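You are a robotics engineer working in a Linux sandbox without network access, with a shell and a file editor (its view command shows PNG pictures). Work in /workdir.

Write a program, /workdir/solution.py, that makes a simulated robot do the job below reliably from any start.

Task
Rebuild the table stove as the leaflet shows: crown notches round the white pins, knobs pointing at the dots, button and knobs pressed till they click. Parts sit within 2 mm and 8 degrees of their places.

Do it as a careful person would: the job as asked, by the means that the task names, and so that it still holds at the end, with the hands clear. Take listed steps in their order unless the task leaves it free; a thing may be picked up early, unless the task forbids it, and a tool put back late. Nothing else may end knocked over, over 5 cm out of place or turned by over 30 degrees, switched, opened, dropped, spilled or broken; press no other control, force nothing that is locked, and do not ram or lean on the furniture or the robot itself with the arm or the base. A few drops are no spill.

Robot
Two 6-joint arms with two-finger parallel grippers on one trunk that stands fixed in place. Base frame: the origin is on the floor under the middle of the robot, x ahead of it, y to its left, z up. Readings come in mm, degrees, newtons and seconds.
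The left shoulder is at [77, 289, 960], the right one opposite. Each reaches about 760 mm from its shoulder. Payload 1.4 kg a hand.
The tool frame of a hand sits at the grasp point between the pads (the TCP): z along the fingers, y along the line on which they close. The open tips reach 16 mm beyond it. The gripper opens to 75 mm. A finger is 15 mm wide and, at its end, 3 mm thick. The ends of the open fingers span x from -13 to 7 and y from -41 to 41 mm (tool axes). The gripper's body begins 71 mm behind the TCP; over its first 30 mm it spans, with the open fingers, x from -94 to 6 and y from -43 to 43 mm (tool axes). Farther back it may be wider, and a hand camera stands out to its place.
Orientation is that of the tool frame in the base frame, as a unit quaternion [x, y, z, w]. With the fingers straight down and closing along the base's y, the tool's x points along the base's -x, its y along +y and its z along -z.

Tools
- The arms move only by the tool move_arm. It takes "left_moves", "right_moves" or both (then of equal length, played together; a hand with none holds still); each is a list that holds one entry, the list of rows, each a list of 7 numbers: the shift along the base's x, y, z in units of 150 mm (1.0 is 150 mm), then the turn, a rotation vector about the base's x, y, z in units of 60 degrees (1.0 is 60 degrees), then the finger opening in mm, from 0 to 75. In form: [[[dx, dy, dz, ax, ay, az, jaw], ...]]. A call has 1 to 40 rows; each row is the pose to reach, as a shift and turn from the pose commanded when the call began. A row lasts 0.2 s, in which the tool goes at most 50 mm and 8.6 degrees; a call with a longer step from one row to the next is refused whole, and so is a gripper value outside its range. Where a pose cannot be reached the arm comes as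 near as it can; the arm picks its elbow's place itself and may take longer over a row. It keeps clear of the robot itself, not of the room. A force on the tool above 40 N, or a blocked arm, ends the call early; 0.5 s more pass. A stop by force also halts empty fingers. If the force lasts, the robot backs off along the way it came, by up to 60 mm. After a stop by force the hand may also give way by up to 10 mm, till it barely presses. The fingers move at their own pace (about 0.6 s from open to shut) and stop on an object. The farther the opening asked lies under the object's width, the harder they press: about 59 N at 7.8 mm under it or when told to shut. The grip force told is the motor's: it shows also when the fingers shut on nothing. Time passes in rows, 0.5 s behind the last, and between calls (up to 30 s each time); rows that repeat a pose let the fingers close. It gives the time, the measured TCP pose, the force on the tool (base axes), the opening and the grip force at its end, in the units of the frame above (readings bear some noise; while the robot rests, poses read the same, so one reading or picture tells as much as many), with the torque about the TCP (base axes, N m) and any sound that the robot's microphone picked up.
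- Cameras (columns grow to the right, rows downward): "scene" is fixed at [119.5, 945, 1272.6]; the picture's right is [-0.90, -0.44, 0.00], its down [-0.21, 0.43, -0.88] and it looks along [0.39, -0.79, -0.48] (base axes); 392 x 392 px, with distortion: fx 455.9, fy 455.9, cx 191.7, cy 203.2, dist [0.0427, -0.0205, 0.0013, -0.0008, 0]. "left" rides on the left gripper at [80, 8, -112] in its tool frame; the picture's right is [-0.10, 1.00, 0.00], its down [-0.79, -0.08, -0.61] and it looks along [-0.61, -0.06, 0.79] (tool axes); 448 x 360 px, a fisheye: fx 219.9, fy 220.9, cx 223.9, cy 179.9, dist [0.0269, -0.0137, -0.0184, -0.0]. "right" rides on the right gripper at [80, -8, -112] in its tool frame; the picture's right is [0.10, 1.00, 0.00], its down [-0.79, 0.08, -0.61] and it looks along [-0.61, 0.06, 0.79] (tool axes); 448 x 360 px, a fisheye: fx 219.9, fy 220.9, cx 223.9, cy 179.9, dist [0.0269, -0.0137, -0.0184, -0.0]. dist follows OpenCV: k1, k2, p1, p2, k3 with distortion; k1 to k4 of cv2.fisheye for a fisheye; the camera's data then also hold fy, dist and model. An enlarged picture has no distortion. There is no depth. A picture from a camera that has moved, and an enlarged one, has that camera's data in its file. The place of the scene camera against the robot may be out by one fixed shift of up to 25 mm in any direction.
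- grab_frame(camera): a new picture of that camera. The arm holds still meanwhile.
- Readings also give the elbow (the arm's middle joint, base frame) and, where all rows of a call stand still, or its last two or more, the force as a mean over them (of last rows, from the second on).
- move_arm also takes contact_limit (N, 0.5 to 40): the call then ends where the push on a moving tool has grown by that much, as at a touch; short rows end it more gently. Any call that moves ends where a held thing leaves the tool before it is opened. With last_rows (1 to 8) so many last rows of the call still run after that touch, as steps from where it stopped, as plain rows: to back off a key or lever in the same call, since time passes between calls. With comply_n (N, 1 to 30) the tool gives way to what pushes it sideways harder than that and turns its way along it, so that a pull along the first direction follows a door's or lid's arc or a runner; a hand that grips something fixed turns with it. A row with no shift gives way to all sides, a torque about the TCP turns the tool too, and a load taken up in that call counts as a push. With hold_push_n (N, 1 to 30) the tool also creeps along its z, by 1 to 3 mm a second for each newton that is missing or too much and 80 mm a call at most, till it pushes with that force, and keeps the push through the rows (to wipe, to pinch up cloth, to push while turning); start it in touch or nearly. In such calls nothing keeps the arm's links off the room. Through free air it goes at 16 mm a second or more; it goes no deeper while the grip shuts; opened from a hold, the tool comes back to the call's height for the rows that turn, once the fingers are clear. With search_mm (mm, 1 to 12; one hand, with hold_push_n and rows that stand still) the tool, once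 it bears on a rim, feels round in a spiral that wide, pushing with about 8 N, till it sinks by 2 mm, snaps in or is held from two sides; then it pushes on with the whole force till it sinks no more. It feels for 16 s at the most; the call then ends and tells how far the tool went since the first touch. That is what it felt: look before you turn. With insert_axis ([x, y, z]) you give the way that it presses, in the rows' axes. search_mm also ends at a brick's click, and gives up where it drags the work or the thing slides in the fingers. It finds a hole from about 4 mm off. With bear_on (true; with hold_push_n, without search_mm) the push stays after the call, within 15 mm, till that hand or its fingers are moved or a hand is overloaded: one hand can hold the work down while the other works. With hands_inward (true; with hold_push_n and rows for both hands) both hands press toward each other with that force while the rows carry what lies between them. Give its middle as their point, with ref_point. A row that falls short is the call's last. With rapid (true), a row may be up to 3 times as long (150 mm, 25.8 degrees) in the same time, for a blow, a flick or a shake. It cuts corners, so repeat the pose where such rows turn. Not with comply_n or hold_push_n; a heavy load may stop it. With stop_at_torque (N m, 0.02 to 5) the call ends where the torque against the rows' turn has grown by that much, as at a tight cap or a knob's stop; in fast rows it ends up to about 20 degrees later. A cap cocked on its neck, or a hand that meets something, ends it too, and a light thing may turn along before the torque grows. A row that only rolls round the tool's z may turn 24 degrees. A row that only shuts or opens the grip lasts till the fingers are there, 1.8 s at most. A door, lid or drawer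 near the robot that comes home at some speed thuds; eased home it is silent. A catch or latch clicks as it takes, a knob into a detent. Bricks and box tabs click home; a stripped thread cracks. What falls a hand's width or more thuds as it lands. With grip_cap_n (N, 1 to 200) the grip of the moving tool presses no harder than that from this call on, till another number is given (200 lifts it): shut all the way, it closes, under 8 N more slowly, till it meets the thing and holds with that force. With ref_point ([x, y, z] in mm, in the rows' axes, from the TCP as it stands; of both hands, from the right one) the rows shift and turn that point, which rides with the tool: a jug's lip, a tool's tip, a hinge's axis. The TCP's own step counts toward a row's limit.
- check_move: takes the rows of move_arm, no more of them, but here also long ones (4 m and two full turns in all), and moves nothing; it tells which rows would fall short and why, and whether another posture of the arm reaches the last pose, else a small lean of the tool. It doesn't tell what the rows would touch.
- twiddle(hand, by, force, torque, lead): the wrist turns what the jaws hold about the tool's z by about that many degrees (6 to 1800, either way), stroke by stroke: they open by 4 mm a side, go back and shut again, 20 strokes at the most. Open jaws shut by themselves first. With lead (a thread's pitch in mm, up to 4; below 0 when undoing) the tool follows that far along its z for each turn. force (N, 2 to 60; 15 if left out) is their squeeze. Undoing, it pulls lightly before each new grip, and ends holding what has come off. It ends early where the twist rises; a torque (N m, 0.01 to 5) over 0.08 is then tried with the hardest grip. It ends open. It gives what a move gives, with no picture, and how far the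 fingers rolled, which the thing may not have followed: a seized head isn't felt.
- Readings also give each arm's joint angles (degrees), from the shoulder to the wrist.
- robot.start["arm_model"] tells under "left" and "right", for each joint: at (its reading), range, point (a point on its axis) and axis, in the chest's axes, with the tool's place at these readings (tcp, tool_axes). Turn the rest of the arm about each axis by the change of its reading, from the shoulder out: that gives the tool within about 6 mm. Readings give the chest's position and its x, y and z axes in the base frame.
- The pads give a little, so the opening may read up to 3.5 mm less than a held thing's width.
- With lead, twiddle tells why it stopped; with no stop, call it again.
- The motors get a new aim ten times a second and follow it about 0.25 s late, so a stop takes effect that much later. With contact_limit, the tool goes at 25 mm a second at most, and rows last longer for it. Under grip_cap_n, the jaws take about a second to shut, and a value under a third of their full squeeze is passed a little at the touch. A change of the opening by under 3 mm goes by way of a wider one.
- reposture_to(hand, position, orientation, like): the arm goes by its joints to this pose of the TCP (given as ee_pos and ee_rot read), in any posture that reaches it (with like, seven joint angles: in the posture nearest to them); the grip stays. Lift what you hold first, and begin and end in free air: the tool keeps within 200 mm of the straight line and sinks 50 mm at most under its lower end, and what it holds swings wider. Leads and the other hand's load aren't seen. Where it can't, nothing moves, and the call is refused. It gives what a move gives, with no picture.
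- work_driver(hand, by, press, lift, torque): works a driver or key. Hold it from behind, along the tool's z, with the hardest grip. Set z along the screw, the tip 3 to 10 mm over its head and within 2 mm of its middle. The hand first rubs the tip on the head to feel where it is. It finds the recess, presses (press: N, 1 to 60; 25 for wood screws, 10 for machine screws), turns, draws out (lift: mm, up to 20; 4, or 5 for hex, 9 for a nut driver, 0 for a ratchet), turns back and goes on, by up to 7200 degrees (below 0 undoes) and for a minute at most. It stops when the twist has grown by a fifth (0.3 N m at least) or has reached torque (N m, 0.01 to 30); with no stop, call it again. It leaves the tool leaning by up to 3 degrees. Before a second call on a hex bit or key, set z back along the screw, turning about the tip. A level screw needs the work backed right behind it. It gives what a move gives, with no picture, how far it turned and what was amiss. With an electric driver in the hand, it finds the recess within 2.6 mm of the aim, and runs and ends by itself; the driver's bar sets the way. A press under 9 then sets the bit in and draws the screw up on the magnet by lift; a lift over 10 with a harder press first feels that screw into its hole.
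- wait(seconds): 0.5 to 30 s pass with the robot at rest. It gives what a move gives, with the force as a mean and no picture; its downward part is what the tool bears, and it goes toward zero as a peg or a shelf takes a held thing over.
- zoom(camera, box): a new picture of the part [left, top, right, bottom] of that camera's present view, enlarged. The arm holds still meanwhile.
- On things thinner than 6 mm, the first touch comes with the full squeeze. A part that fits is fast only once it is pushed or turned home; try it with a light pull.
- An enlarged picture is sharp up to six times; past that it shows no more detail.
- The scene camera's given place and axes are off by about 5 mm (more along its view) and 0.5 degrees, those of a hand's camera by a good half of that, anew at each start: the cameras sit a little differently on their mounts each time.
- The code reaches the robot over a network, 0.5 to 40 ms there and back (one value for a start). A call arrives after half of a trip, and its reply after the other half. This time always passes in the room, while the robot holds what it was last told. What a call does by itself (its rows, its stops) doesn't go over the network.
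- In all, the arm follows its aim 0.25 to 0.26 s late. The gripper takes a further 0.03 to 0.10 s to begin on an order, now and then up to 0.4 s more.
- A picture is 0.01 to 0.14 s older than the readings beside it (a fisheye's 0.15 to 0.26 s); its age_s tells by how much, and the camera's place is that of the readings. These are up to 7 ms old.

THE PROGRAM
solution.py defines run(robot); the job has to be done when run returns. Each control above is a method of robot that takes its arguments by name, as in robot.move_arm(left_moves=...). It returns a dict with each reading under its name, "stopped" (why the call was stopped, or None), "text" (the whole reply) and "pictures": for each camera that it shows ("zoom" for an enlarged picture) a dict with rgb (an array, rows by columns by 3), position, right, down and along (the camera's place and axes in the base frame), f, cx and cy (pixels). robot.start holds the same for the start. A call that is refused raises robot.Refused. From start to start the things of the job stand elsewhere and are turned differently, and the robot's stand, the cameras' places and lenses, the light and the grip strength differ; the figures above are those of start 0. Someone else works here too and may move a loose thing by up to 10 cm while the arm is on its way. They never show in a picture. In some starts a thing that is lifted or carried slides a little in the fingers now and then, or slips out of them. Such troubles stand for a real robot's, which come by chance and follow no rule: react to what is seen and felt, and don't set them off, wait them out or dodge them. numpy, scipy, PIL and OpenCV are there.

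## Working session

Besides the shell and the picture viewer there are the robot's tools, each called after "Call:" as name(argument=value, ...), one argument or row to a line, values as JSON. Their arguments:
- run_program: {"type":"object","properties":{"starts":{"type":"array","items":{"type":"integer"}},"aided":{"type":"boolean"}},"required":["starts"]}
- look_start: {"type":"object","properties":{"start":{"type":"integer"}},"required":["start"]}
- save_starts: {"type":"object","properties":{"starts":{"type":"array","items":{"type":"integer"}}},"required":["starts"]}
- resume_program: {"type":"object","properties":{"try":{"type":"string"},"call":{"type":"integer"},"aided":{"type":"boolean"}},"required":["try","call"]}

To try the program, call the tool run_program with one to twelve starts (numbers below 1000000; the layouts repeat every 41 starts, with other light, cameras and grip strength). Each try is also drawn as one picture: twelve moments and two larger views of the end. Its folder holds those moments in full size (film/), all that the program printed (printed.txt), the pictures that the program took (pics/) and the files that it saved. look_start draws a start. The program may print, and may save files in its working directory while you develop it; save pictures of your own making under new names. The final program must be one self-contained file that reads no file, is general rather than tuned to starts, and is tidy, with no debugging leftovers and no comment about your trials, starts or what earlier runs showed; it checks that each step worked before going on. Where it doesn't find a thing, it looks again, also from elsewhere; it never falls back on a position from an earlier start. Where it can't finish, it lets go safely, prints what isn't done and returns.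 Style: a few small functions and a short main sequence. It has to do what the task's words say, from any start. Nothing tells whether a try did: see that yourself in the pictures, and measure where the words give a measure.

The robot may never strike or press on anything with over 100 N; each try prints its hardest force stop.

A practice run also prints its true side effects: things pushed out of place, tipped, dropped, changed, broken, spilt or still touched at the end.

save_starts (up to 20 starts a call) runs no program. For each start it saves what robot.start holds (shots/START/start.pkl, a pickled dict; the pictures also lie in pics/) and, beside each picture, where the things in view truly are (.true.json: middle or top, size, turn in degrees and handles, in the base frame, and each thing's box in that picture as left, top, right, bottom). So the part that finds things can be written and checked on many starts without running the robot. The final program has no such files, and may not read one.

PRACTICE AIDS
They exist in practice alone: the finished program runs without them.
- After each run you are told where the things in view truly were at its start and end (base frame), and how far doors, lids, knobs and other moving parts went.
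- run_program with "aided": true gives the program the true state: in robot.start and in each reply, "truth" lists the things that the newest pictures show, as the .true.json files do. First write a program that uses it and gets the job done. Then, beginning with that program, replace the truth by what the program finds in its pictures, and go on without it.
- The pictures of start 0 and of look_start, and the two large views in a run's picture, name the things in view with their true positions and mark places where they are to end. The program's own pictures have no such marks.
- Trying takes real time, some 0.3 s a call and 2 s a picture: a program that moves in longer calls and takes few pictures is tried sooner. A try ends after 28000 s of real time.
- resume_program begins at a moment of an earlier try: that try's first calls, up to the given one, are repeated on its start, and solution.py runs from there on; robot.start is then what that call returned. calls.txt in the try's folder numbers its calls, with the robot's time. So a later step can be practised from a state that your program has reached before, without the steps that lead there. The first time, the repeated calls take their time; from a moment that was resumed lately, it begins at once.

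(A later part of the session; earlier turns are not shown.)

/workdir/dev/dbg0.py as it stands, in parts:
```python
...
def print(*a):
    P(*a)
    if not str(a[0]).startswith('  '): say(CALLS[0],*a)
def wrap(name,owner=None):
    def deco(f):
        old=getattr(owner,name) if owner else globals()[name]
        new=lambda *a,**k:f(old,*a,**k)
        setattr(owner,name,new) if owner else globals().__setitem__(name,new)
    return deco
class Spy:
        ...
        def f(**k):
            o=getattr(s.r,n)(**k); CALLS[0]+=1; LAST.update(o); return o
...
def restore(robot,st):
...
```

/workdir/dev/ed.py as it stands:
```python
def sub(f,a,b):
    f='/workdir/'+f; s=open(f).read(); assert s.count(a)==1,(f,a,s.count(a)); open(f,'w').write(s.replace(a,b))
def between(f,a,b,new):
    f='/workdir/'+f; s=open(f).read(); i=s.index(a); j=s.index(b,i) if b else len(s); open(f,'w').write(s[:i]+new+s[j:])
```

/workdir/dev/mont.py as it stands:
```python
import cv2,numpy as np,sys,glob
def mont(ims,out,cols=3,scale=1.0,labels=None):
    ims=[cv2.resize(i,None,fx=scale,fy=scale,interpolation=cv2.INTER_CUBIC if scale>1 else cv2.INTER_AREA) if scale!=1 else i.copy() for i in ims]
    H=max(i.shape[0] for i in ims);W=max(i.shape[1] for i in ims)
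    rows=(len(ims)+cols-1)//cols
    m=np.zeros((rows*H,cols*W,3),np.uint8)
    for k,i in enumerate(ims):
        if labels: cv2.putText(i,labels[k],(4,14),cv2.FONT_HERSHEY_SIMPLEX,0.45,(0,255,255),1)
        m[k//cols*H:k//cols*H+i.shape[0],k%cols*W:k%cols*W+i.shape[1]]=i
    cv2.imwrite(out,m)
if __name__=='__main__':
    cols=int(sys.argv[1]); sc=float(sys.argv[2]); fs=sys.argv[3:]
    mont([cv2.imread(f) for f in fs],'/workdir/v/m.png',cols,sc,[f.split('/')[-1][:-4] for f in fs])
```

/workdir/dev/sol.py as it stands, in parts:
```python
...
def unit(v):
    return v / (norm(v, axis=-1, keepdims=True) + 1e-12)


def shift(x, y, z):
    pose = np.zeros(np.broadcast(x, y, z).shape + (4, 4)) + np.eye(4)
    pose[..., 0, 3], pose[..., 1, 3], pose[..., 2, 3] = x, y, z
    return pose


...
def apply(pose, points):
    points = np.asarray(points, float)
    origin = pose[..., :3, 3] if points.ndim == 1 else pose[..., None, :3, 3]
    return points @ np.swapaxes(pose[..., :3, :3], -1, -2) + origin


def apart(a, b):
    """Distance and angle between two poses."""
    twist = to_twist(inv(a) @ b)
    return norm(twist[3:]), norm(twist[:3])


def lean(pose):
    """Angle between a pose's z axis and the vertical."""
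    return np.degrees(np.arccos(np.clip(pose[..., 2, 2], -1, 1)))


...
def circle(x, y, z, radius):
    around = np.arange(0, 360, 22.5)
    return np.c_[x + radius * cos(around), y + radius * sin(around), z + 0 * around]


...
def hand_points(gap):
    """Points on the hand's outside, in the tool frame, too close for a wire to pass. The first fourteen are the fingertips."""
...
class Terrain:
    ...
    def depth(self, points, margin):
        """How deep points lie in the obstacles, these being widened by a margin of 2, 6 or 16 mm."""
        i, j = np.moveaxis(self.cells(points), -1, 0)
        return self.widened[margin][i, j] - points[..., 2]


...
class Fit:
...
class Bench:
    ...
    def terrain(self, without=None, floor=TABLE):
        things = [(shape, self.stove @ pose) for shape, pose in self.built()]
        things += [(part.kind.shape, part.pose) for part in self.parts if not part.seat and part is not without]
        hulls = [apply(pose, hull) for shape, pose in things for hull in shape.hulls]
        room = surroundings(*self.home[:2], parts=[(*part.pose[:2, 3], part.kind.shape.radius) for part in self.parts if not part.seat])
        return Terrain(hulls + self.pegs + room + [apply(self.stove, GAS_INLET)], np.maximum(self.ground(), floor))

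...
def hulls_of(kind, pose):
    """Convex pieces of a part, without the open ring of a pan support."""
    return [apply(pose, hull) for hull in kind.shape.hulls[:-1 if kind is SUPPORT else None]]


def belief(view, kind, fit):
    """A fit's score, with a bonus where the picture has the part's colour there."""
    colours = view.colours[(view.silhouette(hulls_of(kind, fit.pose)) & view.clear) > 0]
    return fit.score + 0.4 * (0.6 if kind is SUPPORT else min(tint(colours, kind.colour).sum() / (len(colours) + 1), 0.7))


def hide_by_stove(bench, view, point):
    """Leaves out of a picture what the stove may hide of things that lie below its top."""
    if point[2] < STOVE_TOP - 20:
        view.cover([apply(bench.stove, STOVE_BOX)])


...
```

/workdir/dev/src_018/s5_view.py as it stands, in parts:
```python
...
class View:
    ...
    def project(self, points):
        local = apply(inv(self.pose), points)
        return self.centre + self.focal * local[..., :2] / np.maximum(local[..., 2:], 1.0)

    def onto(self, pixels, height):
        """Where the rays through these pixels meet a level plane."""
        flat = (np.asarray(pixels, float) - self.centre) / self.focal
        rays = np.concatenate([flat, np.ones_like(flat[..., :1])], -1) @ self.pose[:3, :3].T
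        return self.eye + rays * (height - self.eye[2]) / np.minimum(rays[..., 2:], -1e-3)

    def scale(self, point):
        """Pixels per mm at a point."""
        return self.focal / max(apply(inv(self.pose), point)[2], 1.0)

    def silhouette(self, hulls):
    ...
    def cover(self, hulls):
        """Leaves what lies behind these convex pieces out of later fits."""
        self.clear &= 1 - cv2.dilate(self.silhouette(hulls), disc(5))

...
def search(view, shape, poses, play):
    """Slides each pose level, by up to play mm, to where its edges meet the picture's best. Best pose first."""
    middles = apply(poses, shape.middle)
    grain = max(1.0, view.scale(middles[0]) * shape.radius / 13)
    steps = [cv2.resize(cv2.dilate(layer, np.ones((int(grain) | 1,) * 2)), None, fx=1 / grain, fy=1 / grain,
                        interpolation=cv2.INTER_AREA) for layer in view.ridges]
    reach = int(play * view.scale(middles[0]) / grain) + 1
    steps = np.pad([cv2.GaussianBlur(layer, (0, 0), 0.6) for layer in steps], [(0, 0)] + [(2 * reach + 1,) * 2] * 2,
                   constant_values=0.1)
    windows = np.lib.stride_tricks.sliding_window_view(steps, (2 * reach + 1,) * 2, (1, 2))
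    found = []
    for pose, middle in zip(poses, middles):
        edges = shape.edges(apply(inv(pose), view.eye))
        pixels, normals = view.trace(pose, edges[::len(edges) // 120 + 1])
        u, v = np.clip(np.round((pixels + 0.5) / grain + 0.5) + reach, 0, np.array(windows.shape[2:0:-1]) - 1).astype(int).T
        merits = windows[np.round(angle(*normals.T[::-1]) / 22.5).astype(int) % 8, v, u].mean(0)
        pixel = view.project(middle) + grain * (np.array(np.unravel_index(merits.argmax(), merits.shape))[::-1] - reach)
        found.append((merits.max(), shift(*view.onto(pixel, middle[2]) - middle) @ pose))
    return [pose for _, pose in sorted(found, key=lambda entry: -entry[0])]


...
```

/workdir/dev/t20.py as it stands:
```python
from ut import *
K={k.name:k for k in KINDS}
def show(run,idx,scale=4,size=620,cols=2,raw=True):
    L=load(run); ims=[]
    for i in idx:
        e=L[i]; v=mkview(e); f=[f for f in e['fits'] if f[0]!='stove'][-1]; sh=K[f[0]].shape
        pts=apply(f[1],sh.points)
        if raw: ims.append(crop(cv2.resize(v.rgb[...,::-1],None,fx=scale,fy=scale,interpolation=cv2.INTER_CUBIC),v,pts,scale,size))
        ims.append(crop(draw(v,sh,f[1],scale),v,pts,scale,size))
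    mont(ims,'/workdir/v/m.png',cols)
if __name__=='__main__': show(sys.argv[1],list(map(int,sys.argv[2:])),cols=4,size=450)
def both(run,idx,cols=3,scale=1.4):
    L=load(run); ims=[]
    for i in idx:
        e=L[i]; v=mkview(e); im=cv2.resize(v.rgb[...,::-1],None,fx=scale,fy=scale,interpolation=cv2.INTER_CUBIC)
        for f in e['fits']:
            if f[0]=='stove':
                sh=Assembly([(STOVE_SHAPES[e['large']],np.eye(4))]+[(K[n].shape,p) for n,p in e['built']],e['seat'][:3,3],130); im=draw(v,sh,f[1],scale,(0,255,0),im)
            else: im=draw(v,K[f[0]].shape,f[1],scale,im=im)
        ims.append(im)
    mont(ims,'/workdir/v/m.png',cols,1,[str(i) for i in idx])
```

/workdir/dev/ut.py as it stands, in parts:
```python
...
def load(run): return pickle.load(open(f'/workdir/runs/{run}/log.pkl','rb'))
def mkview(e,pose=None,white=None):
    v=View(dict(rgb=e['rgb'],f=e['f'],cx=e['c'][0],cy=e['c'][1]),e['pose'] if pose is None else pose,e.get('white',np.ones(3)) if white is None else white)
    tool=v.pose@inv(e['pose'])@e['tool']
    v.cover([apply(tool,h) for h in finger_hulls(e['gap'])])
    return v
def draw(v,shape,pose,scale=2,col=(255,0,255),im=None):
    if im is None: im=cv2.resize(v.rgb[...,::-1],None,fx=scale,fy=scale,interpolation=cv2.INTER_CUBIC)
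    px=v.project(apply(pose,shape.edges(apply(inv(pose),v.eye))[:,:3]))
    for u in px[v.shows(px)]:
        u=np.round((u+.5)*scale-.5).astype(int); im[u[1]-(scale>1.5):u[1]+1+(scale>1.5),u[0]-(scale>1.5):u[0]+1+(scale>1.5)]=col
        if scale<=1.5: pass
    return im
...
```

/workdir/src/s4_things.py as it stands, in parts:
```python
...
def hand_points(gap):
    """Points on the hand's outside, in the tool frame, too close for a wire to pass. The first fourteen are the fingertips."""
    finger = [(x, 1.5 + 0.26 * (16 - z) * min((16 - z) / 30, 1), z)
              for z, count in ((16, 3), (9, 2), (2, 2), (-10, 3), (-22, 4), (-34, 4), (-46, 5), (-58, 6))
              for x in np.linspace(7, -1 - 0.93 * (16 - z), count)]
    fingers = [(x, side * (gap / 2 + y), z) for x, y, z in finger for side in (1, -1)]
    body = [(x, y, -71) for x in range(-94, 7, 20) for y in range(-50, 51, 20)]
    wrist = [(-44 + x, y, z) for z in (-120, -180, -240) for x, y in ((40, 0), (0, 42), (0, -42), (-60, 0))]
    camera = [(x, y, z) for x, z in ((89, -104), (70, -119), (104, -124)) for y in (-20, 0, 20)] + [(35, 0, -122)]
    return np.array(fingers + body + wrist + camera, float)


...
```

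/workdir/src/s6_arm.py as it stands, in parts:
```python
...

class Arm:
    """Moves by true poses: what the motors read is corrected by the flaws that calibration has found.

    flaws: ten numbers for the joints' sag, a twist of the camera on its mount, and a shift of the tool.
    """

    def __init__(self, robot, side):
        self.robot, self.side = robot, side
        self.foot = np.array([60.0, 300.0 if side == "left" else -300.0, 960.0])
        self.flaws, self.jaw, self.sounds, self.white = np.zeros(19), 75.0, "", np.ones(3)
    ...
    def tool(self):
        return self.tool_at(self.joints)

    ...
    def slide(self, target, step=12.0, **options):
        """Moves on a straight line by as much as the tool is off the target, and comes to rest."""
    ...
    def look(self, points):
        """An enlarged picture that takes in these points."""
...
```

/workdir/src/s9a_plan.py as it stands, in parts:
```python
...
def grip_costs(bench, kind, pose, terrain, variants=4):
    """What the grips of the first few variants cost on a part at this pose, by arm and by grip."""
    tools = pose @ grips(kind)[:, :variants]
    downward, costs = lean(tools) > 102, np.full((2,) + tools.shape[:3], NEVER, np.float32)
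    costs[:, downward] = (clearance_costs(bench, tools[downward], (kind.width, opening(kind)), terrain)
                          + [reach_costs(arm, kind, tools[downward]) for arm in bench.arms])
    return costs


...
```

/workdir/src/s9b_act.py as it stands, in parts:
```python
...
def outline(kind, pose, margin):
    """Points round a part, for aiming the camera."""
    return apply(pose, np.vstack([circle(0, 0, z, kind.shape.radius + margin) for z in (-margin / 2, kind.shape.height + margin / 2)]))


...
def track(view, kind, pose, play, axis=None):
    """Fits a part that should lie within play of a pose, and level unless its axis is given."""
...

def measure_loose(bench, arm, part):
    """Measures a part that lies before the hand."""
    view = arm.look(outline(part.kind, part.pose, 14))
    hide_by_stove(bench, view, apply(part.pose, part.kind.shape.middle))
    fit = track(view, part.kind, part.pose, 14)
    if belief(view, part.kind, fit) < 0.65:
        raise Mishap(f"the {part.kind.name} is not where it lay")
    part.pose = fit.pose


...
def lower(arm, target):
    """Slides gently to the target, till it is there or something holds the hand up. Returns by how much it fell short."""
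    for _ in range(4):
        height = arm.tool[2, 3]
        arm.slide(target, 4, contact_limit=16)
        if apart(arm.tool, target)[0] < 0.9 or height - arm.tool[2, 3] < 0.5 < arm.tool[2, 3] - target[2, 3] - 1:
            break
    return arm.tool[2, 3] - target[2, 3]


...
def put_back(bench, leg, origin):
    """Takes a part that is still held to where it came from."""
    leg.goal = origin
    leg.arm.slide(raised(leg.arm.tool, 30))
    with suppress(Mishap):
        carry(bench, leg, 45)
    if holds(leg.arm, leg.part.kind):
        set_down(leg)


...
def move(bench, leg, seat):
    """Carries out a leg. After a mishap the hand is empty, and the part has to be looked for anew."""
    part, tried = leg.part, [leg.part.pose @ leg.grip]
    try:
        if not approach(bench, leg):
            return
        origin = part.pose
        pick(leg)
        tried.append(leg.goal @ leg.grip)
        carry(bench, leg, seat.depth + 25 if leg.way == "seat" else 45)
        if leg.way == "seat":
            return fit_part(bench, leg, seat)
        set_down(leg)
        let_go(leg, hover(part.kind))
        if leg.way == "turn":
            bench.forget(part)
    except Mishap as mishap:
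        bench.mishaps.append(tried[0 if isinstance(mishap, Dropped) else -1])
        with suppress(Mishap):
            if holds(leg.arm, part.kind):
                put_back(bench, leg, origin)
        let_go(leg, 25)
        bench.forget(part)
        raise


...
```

View /workdir/v/m.png

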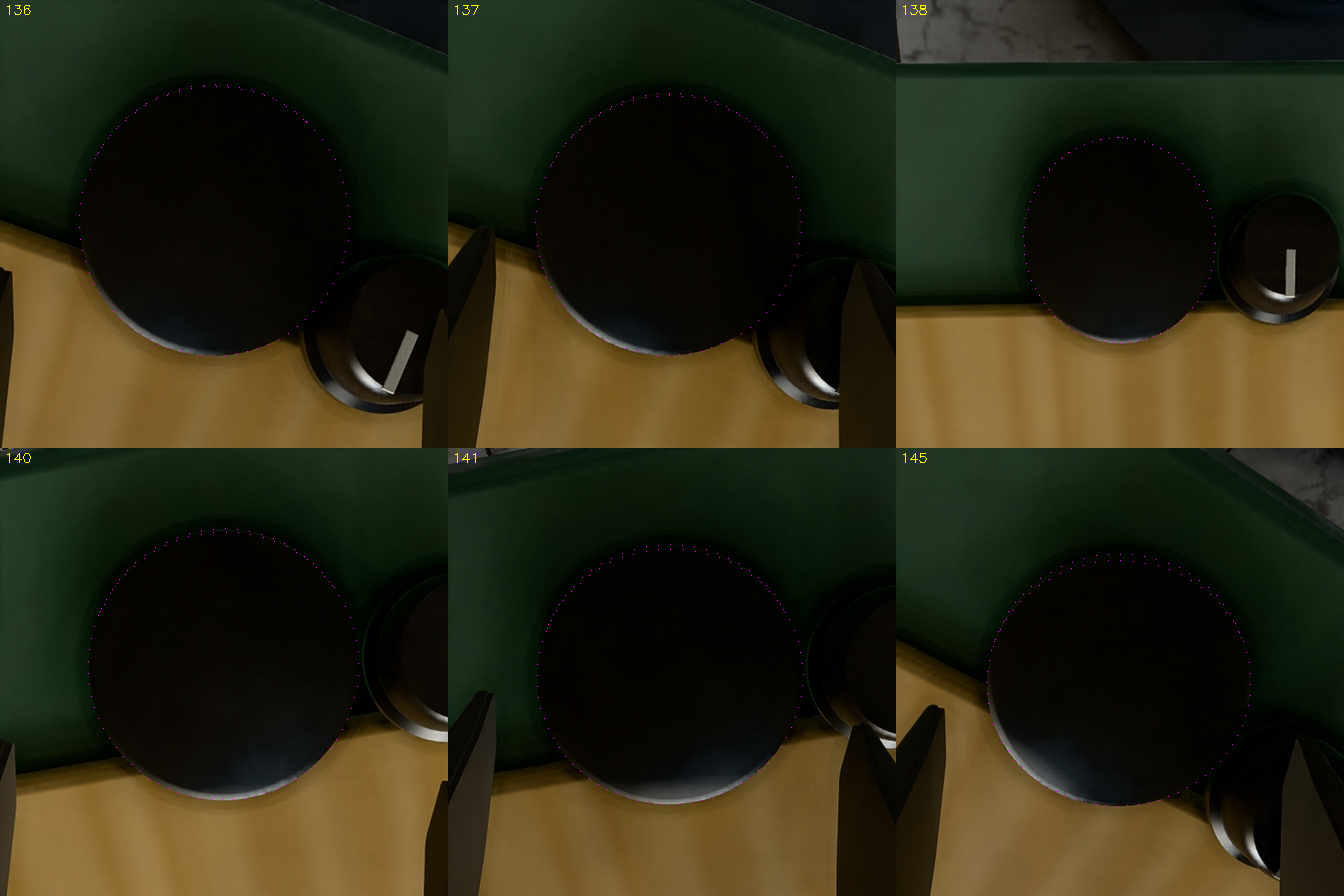

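```bash
cd /workdir/dev; cat > t51.py <<'E'
from ut import *
exec(open('dbg0.py').read().split("def restore")[1].split("@wrap('plan')")[0].join(["def restore",""]))
def blocked(run,calls):
    L=load(run); M=pickle.load(open(f'/workdir/runs/{run}/moves.pkl','rb'))
    for m in M:
        if m['call'] in calls:
            st=[e for e in L if e['kind']=='state' and e['call']<=m['call']][-1]; b=restore(None,st)
            T=m['tool']; near=min((p for p in b.parts if not p.seat),key=lambda p:norm(p.pose[:3,3]-T[:3,3]))
            ter=b.terrain(without=near); hp=hand_points(m['gap']); pts=apply(T,hp); d=ter.depth(pts,2); k=np.argsort(-d)[:3]
            print(run,m['call'],near.kind.name,'lean %.0f'%lean(near.pose),'tool',T[:3,3].round(),'xz %.2f'%T[2,0],'yz %.2f'%T[2,1],'F',m['F'],[(hp[i].round().tolist(),round(d[i],1)) for i in k], 'part in tool',apply(inv(T),apply(near.pose,near.kind.shape.middle)).round(1))
blocked('023_start21',[238,251,252,266,267]); blocked('023_start22',[543]); blocked('023_start10',[487,488,503,504,522,523])
E
python t51.py
```

```text
023_start21 238 small crown lean 180 tool [ 332. -191.  771.] xz 0.72 yz 0.01 F [-2.4  1.1 18.6] [([-1.0, -31.0, 16.0], np.float64(-10.6)), ([-8.0, -31.0, 9.0], np.float64(-10.7)), ([-14.0, -32.0, 2.0], np.float64(-10.8))] part in tool [-0.3  0.3 14.8]
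023_start21 251 small crown lean 180 tool [ 330. -196.  771.] xz 0.71 yz 0.01 F [ 0.3  0.8 -0.7] [([-1.0, -31.0, 16.0], np.float64(-10.5)), ([-8.0, -31.0, 9.0], np.float64(-10.8)), ([-1.0, 31.0, 16.0], np.float64(-11.0))] part in tool [-1.6 -0.6 12.7]
023_start21 252 small crown lean 180 tool [ 330. -195.  772.] xz 0.72 yz 0.01 F [-0.3  0.5  0.5] [([-1.0, -31.0, 16.0], np.float64(-12.1)), ([-8.0, -31.0, 9.0], np.float64(-12.3)), ([-14.0, -32.0, 2.0], np.float64(-12.5))] part in tool [-2.6 -0.5 14.1]
023_start21 266 small crown lean 180 tool [ 333. -205.  768.] xz 0.65 yz -0.00 F [-0.7 -0.7  4.9] [([-1.0, 31.0, 16.0], np.float64(-7.5)), ([-1.0, -31.0, 16.0], np.float64(-7.5)), ([-8.0, 31.0, 9.0], np.float64(-8.6))] part in tool [-1.4  1.5  9.3]
023_start21 267 small crown lean 180 tool [ 333. -205.  769.] xz 0.65 yz 0.00 F [-3.1 -0.6  6.1] [([-1.0, -31.0, 16.0], np.float64(-8.0)), ([-1.0, 31.0, 16.0], np.float64(-8.1)), ([-8.0, 31.0, 9.0], np.float64(-9.2))] part in tool [-1.8  1.8  9.7]
023_start22 543 small crown lean 180 tool [ 525. -174.  767.] xz 0.71 yz -0.00 F [-1.4 -0.8  9.2] [([-1.0, 30.0, 16.0], np.float64(-6.7)), ([-1.0, -30.0, 16.0], np.float64(-7.0)), ([-8.0, 31.0, 9.0], np.float64(-7.0))] part in tool [-1.2  0.4  8.9]
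023_start10 487 small cap lean 179 tool [ 322. -307.  762.] xz 0.67 yz -0.01 F [ 1.5 -0.9  2.2] [([-1.0, 27.0, 16.0], np.float64(-9.0)), ([-8.0, 28.0, 9.0], np.float64(-9.8)), ([-1.0, -27.0, 16.0], np.float64(-9.8))] part in tool [-5.8  1.8 19.6]
023_start10 488 small cap lean 179 tool [ 321. -307.  763.] xz 0.68 yz -0.02 F [-0.1 -0.3  1.4] [([-94.0, 50.0, -71.0], np.float64(-10.3)), ([-1.0, 27.0, 16.0], np.float64(-10.4)), ([-94.0, 30.0, -71.0], np.float64(-10.6))] part in tool [-7.5  2.6 19.8]
023_start10 503 small cap lean 180 tool [ 313. -307.  756.] xz 0.63 yz 0.01 F [-0.7 -0.1  0.4] [([-1.0, -27.0, 16.0], np.float64(-2.8)), ([-1.0, 27.0, 16.0], np.float64(-3.2)), ([-8.0, -28.0, 9.0], np.float64(-4.1))] part in tool [ 1.   1.1 15.1]
023_start10 504 small cap lean 180 tool [ 313. -307.  757.] xz 0.64 yz 0.00 F [-0.6 -0.8  1.8] [([-1.0, -27.0, 16.0], np.float64(-3.4)), ([-1.0, 27.0, 16.0], np.float64(-3.7)), ([-8.0, -28.0, 9.0], np.float64(-4.7))] part in tool [ 0.5  1.2 15.5]
023_start10 522 small cap lean 179 tool [ 327. -303.  757.] xz 0.66 yz -0.01 F [ 2.2 -4.1 17.2] [([-1.0, 27.0, 16.0], np.float64(-4.0)), ([-1.0, -27.0, 16.0], np.float64(-4.6)), ([-8.0, 28.0, 9.0], np.float64(-4.9))] part in tool [-4.  -0.7 13.2]
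023_start10 523 small cap lean 179 tool [ 327. -303.  757.] xz 0.66 yz -0.01 F [ 1.5 -6.1 20.5] [([-1.0, 27.0, 16.0], np.float64(-4.0)), ([-1.0, -27.0, 16.0], np.float64(-4.8)), ([-8.0, 28.0, 9.0], np.float64(-4.9))] part in tool [-4.4 -0.4 13. ]
```

```bash
cd /workdir/dev; cat >> t51.py <<'E'
def topview(run,call):
    L=load(run); M=pickle.load(open(f'/workdir/runs/{run}/moves.pkl','rb')); m=[m for m in M if m['call']==call][0]
    st=[e for e in L if e['kind']=='state' and e['call']<=call][-1]; b=restore(None,st); h=b.terrain().heights
    im=cv2.applyColorMap(np.clip((h-735)*4,0,255).astype(np.uint8),cv2.COLORMAP_JET); im=cv2.resize(im,None,fx=3,fy=3,interpolation=cv2.INTER_NEAREST)
    pts=apply(m['tool'],hand_points(m['gap']))
    for p in pts:
        i,j=(p[0]/2*3),((p[1]+800)/2*3); cv2.circle(im,(int(j),int(i)),2,(255,255,255) if p[2]<765 else (0,0,0),-1)
    c=m['tool'][:3,3]; i,j=int(c[0]*1.5),int((c[1]+800)*1.5)
    return im[max(i-300,0):i+300,j-300:j+300][::-1,::-1].copy()
mont([cv2.resize(topview(*a),(450,450)) for a in (('023_start21',238),('023_start21',251),('023_start21',267),('023_start22',543),('023_start10',487),('023_start10',522))],'/workdir/v/m.png',3)
E
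python t51.py >/dev/null
```

```text
(no output)
```

View /workdir/v/m.png

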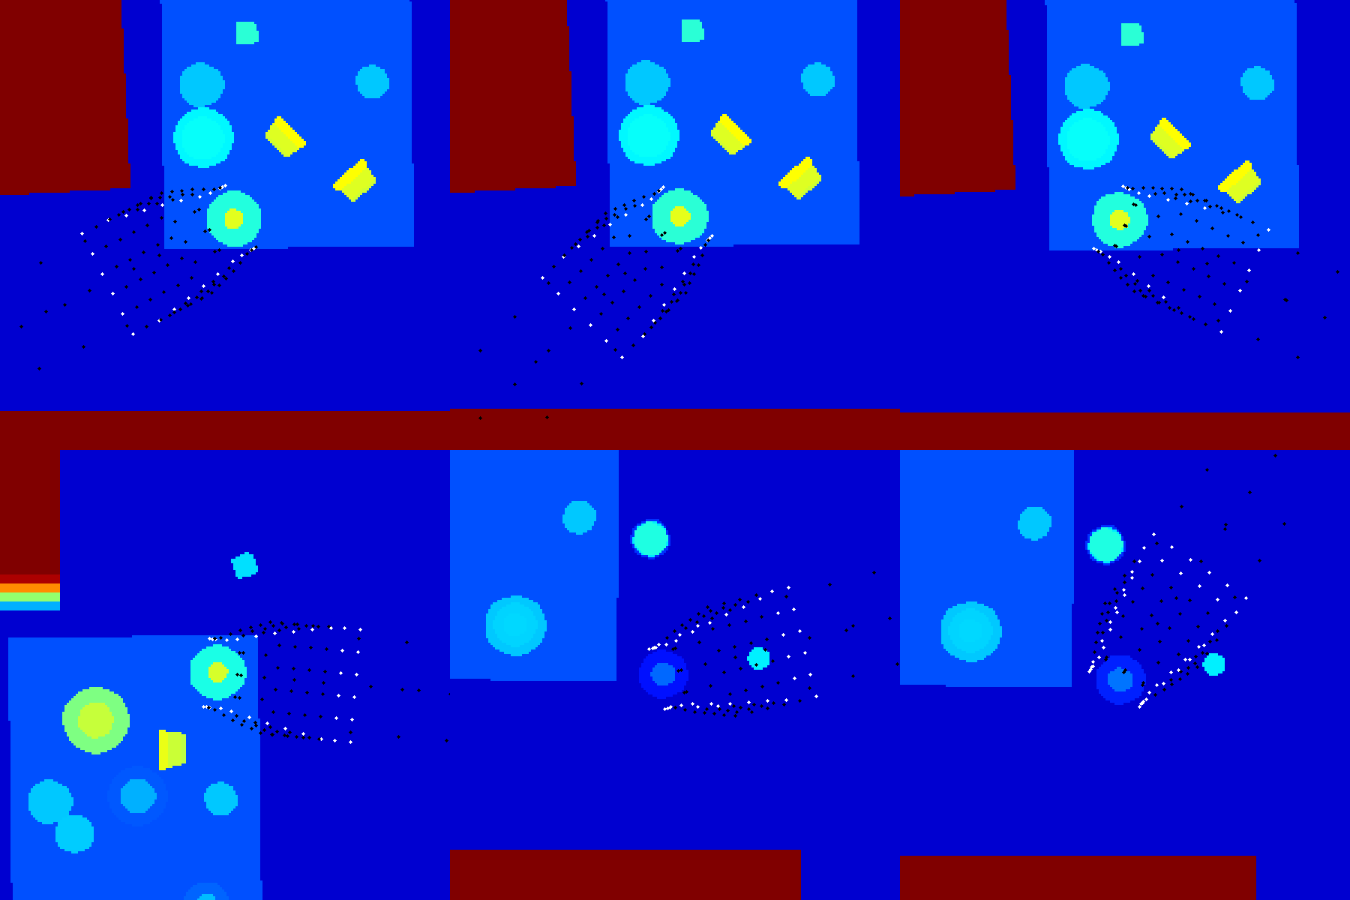

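```bash
cd /workdir/dev; cat > t50.py <<'E'
from t20 import *
ims=[]
for run,i in (('023_start21',80),('023_start17',146),('023_start22',215)):
    e=load(run)[i]; v=mkview(e); f=e['fits'][0]; print(e['pose'][:3,2],f[2])
    ims.append(draw(v,K[f[0]].shape,f[1],1.4))
mont(ims,'/workdir/v/m.png',3)
E
python t50.py; cat t49.py
```

```text
[0.92 0.16 0.37] 0.4670006453414632
[0.93 0.01 0.36] 0.47417172380875017
[0.03 0.96 0.29] 0.3634439530695995
from t17 import *
src=open('dbg1.py').read(); P=print
exec(src[src.index('def flip'):src.index("    if not approach")])
b=fake_bench(int(sys.argv[1]))
for part,leaning in zip([p for k in (CROWNS[1],CAPS[0],CAPS[1],KNOB,BUTTON) for p in b.loose(k)],(120,120,120,120,110,120)):
    flip(b,part,leaning)
    k=part.kind; old=part.pose; part.pose=shift(*old[:2,3],b.ground()[tuple(Terrain.cells(old[:3,3]))])@laid(k,turn('y',180)); seat=[s for s in b.seats() if s.kind is k][0]
    leg=plan(b,part,seat); print('   unflip',leg.way,'%.0f'%leg.cost,'tilt %.0f'%(180-lean(part.pose@leg.grip)),'%.0f'%(180-lean(leg.goal@leg.grip)),leg.goal[:3,3].round(),'lean %.0f'%lean(leg.goal)); part.pose=old
```

View /workdir/v/m.png

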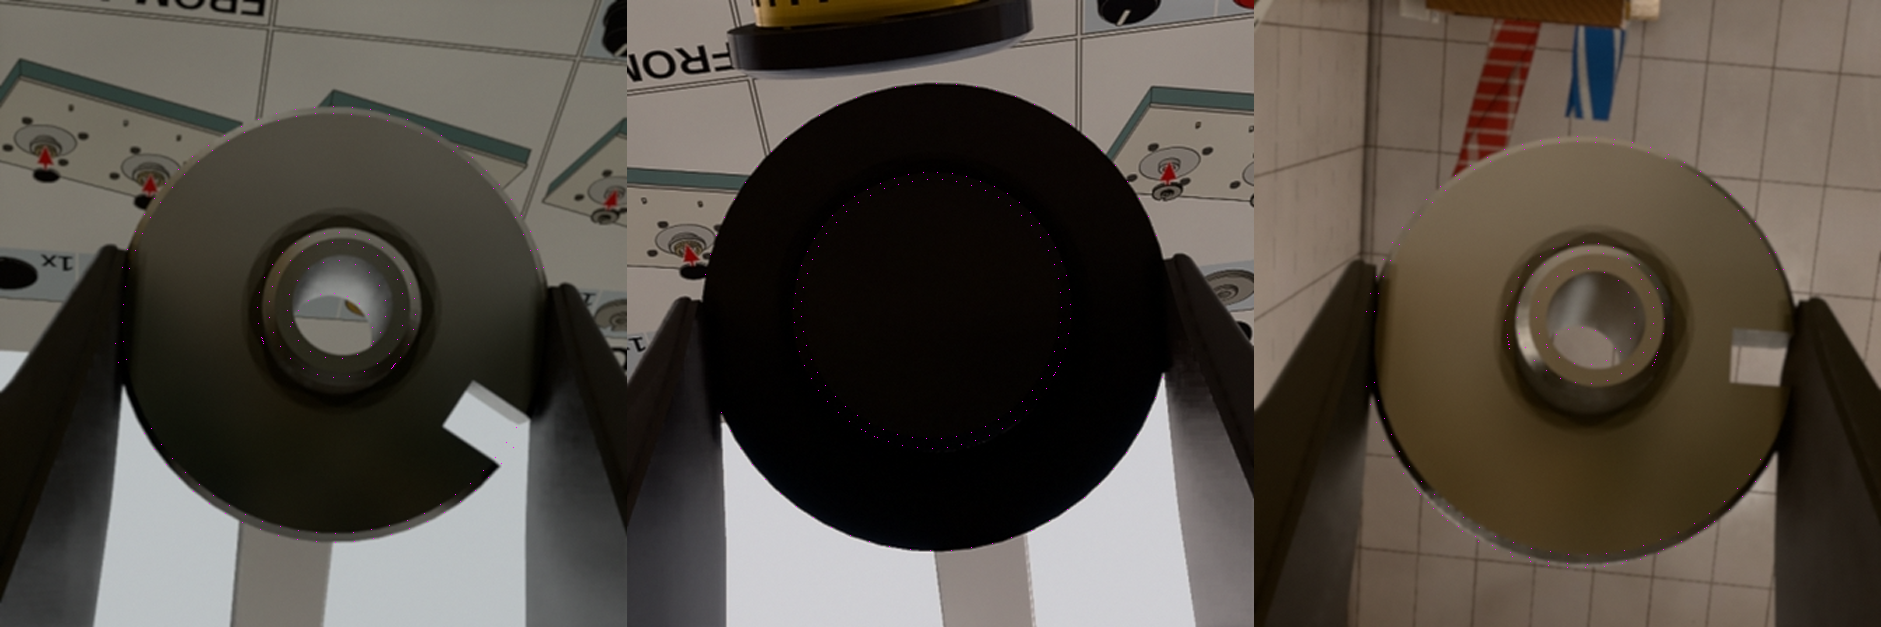

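```bash
cd /workdir; sed -n 207,232p runs/023_start5/all.txt | cut -c1-200; grep -n -B4 -A3 "flip failed" runs/023_start21/all.txt | cut -c1-200; cd dev; python - <<'E'
import pickle
M=pickle.load(open('/workdir/runs/023_start5/moves.pkl','rb'))
for m in M:
    if 579<m['call']<589: print(m['call'],m['stack'][-3:],m['tool'][:3,3].round(1),m['gap'],m['F'])
E
```

```text
 572 1049 LEG turn button right cost 19.4 tilt 50 off 5 [539.  28. 747.] -> [ 281. -141.  749.]
 574 1056   v174 measure_loose 0.78 [-1.3 -1.5  0.   1.5 -2.8 -3.3]
 579 1063   v175 measure_loose 0.73 [-0.1  0.2 -0.  -0.6  0.4 -1.7]
 588 1075 Trying again: the fingers missed the button
 590 1078 v176 [540.  25. 740.] button 0.82 [556.  38. 746.] tilt 89
 590 1078 LEG turn button right cost 22.7 tilt 60 off 5 [556.  38. 746.] -> [ 281. -142.  750.]
 592 1085   v178 measure_loose 0.76 [-0.7 -0.2 -0.   1.5 -1.6 -1.7]
 596 1091   lower short 1.9 [0.7 0.2] F [-1.3 -1.3  0. ]
 597 1091   v179 measure_loose 0.75 [-0.3  0.1 -0.  -0.7 -0.2 -2.5]
 605 1101   lower short -2.3 [-0.9  0.8] F [0.7 0.4 0.9]
 607 1104   gap 15.3 off [-0.  -0.4 -0.3 -1.3 -0.   1.8]
 610 1112   v180 measure_held 0.70 [ 1.8  2.5  0.   1.4 -0.1  0.6]
 615 1119   move r {} [13.28  3.06] z 773.6 F [ -1.6 -10.5  24.9] 
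 618 1125 v181 [ 280. -139.  748.] button 0.79 [ 283. -143.  747.] tilt 1
 618 1125 LEG seat button left cost 0.3 tilt 5 off 0 [ 283. -143.  747.] -> [287. 241. 803.]
 621 1134   v183 measure_loose 0.57 [-0.8  0.5  0.  -0.4 -2.4  3. ]
 626 1141   v184 measure_loose 0.54 [ 0.2 -0.1  0.  -0.5  0.7  0.8]
 632 1149   gap 17.0 off [-0.1 -0.   0.   0.5  0.3  0.6]
 634 1154   v185 measure_held 0.77 [-1.2  0.7 -0.  -1.2 -1.2  1.7]
 635 1154   v186 stove 0.60 [-0.   0.1 -0.1 -2.5 -0.1  0.2]
 639 1158   v187 measure_held 0.78 [-0.3  0.2  0.   0.  -0.  -0.2]
 640 1158   v188 stove 0.59 [-0.  -0.  -0.1 -2.7  0.4  0.1]
 644 1165   insert True calls 1 [-0.4 -0.   1.3] F [ 0.  -0.4  0.5]
 645 1167   move l {} [3.66 0.42] z 820.5 F [-0.9  3.4 15.4] heard: snap
 646 1168   press True calls 2 [-0.  -0.4 -1.5] F [1.2 2.  1.6]
 649 1171   v189 misplacement 0.66 [ 0.5 -0.3 -0.  -0.  -0.6  0.7]
19- 131  349 v50 [ 360. -221.  748.] small crown 0.81 [ 336. -201.  773.] tilt 180
20- 131  349 FLIP large cap 120 [ 440. -235.  841.]
21- 134  360   v51 measure_loose 0.66 [-0.1 -0.4 -0.  -0.2 -1.2  1.9]
22- 137  364   v52 measure_loose 0.52 [ 0.  -0.5 -0.  -0.2  1.9  0.8]
23: 137  364 flip failed the large cap is not where it lay
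24- 137  364 FLIP small cap 120 [484. 336. 836.]
25- 140  379   v53 measure_loose 0.61 [-1.3 -0.1  0.   1.5 -5.2  4.9]
26- 144  384   v54 measure_loose 0.44 [-0.4 -0.3 -0.  -0.9  1.9 -0. ]
580 ['approach', 'lower', 'slide'] [531.8  12.2 778.7] 28.4 [-2.6  0.   0.3]
581 ['approach', 'lower', 'slide'] [527.9  12.3 776.6] 28.4 [ 0.9 -0.1  0.1]
582 ['approach', 'lower', 'slide'] [526.7  12.9 777.6] 28.4 [ 1.2  0.4 -1.3]
583 ['approach', 'lower', 'slide'] [528.6  13.5 779.2] 28.4 [-1.7 -0.3  0. ]
584 ['pick', 'lower', 'slide'] [536.7  15.6 760.5] 28.4 [-1.6 -1.2  1.2]
585 ['pick', 'lower', 'slide'] [535.6  16.2 759. ] 28.4 [0.8 0.7 0.4]
586 ['move', 'pick', 'set_jaw'] [537.   17.3 761.1] 0.0 [-2.8 -1.9  1. ]
587 ['move', 'let_go', 'set_jaw'] [536.6  16.4 759.8] 27.9 [-1.8 -0.3  1. ]
588 ['move', 'let_go', 'slide'] [527.3  11.4 780.1] 27.9 [ 2.2  0.3 -0.4]
```

```bash
cd /workdir/dev; cat > t50.py <<'E'
from t20 import *
ims=[]
for run,i in (('023_start21',51),('023_start21',52),('023_start21',54),('023_start5',53),('023_start10',146),('023_start5',184)):
    e=load(run)[i]; v=mkview(e); f=e['fits'][0]; print(f[2],belief(v,K[f[0]],Fit(f[1],f[2],1,1,None)))
    ims.append(draw(v,K[f[0]].shape,f[1],1.2))
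mont(ims,'/workdir/v/m.png',3)
E
python t50.py
```

```text
0.660193931132539 0.8810496738254864
0.5194272165603546 0.6208171834654717
0.43741682009636845 0.7174168200963684
0.476474053226211 0.756474053226211
0.5924097561853434 0.8724097561853434
0.5437618862477126 0.8237618862477125
```

View /workdir/v/m.png

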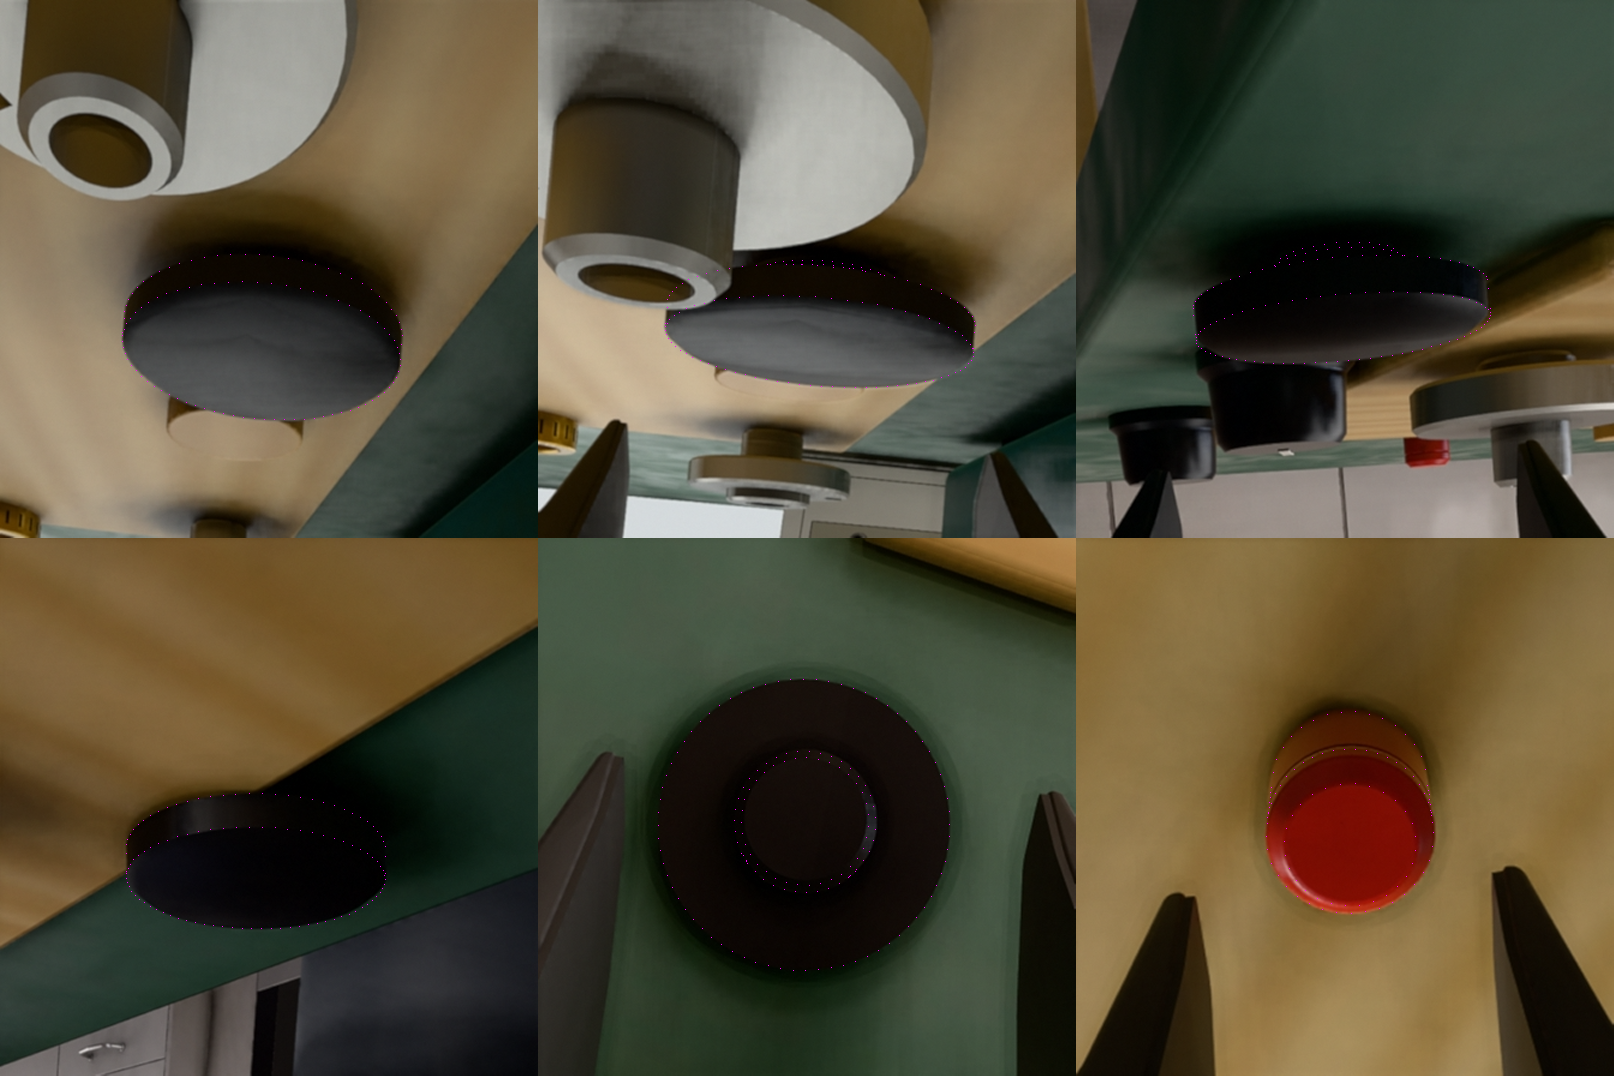

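```bash
cd /workdir/dev; python - <<'E'
from ed import *
sub('src/s5_view.py','''    def onto(self, pixels, height):
        """Where the rays through these pixels meet a level plane."""
        flat = (np.asarray(pixels, float) - self.centre) / self.focal
        rays = np.concatenate([flat, np.ones_like(flat[..., :1])], -1) @ self.pose[:3, :3].T
        return self.eye + rays * (height - self.eye[2]) / np.minimum(rays[..., 2:], -1e-3)

    def scale(self, point):
        """Pixels per mm at a point."""
        return self.focal / max(apply(inv(self.pose), point)[2], 1.0)
''','''    def rays(self, pixels):
        flat = (np.asarray(pixels, float) - self.centre) / self.focal
        return unit(np.concatenate([flat, np.ones_like(flat[..., :1])], -1) @ self.pose[:3, :3].T)

    def onto(self, pixels, height):
        """Where the rays through these pixels meet a level plane."""
        rays = self.rays(pixels)
        return self.eye + rays * (height - self.eye[2]) / np.minimum(rays[..., 2:], -1e-3)

    def slid(self, point, pixels):
        """The shift by which a point moves so many pixels: a level one, unless the view is too flat for that."""
        pixel, way = self.project(point) + pixels, point - self.eye
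        return (self.onto(pixel, point[2]) if unit(way)[2] < -0.4 else self.eye + norm(way) * self.rays(pixel)) - point

    def scale(self, point):
        """Pixels per mm at a point."""
        return self.focal / max(apply(inv(self.pose), point)[2], 40.0)
''')
sub('src/s5_view.py','''        pixel = view.project(middle) + grain * (np.array(np.unravel_index(merits.argmax(), merits.shape))[::-1] - reach)
        found.append((merits.max(), shift(*view.onto(pixel, middle[2]) - middle) @ pose))''','''        offset = grain * (np.array(np.unravel_index(merits.argmax(), merits.shape))[::-1] - reach)
        found.append((merits.max(), shift(*view.slid(middle, offset)) @ pose))''')
sub('src/s5_view.py','"""Slides each pose level, by up to play mm,','"""Slides each pose, by up to play mm,')
sub('src/s4_things.py','''    body = [(x, y, -71) for x in range(-94, 7, 20) for y in range(-50, 51, 20)]''','''    body = [(x, y, -71 if x > -100 else -62) for x in (-103, *range(-74, 7, 20)) for y in range(-50, 51, 20)]''')
sub('src/s9b_act.py','''        height = arm.tool[2, 3]
        arm.slide(target, 4, contact_limit=16)
        if apart(arm.tool, target)[0] < 0.9 or height - arm.tool[2, 3] < 0.5 < arm.tool[2, 3] - target[2, 3] - 1:
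            break
    return arm.tool[2, 3] - target[2, 3]
''','''        before = arm.tool[2, 3] - target[2, 3]
        touched = arm.slide(target, 4, contact_limit=16)["stopped"]
        short = arm.tool[2, 3] - target[2, 3]
        if apart(arm.tool, target)[0] < 0.9 or short > max(1.5, before - 0.5) or (short > 4.5 and not touched):
            break
    return short
''')
sub('src/s9b_act.py','''def measure_loose(bench, arm, part):
    """Measures a part that lies before the hand."""
    view = arm.look(outline(part.kind, part.pose, 14))
    hide_by_stove(bench, view, apply(part.pose, part.kind.shape.middle))
    fit = track(view, part.kind, part.pose, 14)
    if belief(view, part.kind, fit) < 0.65:''','''def measure_loose(bench, arm, part, least):
    """Measures a part that lies before the hand. least: the belief it takes."""
    view = arm.look(outline(part.kind, part.pose, 14))
    hide_by_stove(bench, view, apply(part.pose, part.kind.shape.middle))
    for other in bench.parts:
        if not other.seat and norm(other.pose[:3, 3] - view.eye) < norm(part.pose[:3, 3] - view.eye) - 20:
            view.cover(hulls_of(other.kind, other.pose))
    fit = track(view, part.kind, part.pose, 14)
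    if belief(view, part.kind, fit) < least:''')
sub('src/s9b_act.py','''    measure_loose(bench, arm, part)
    distance''','''    measure_loose(bench, arm, part, 0.65)
    distance''')
sub('src/s9b_act.py','''        measure_loose(bench, arm, part)
    lower''','''        measure_loose(bench, arm, part, 0.55)
    lower''')
sub('src/s6_arm.py','''class Arm:
''','''MISHAPS = (Mishap, ValueError, cv2.error)   # a fit that goes astray may end in a numerical error


class Arm:
''')
s=open('/workdir/src/s9b_act.py').read()
s=s.replace('except Mishap as mishap','except MISHAPS as mishap').replace('suppress(Mishap)','suppress(*MISHAPS)')
open('/workdir/src/s9b_act.py','w').write(s)
E
cd ..; dev/build.sh dev/dbg0.py; cd dev; for s in 5 21 22; do python t49.py $s | grep unflip; done
```

```text
   unflip turn 34 tilt 40 75 [400. 102. 818.] lean 65
   unflip turn 1010 tilt 175 5 [ 320. -320.  740.] lean 0
   unflip turn 52 tilt 10 10 [320. 160. 814.] lean 180
   unflip turn 30 tilt 40 40 [ 419. -170.  765.] lean 100
   unflip turn 30 tilt 45 35 [ 403. -170.  765.] lean 100
   unflip turn 30 tilt 40 40 [385.  73. 813.] lean 100
   unflip turn 38 tilt 5 5 [400. -60. 828.] lean 180
   unflip turn 50 tilt 5 5 [400. -60. 814.] lean 180
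   unflip turn 42 tilt 0 0 [400. -60. 814.] lean 180
   unflip turn 32 tilt 25 50 [377. 191. 820.] lean 105
   unflip turn 32 tilt 25 50 [377. 191. 820.] lean 105
   unflip turn 30 tilt 40 40 [383. -67. 813.] lean 100
   unflip turn 33 tilt 40 75 [342. 101. 818.] lean 65
   unflip turn 67 tilt 50 25 [383. 144. 822.] lean 155
   unflip turn 45 tilt 25 15 [341.  81. 815.] lean 170
   unflip turn 29 tilt 35 45 [346.  72. 819.] lean 100
   unflip turn 31 tilt 45 35 [383. 130. 819.] lean 100
   unflip turn 30 tilt 40 40 [385.  73. 813.] lean 100
```

```bash
cd /workdir/dev; python - <<'E'
from ed import *
sub('src/s9a_plan.py','lean(tools) > 102','lean(tools) > 97')
E
cd ..; dev/build.sh dev/dbg0.py; cd dev; for s in 21 22; do python t49.py $s | grep unflip | head -3; done; nproc
```

```text
   unflip turn 38 tilt 5 5 [400. -60. 828.] lean 180
   unflip turn 50 tilt 5 5 [400. -60. 814.] lean 180
   unflip turn 42 tilt 0 0 [400. -60. 814.] lean 180
   unflip turn 33 tilt 40 75 [342. 101. 818.] lean 65
   unflip turn 67 tilt 50 25 [383. 144. 822.] lean 155
   unflip turn 45 tilt 25 15 [341.  81. 815.] lean 170
2
```

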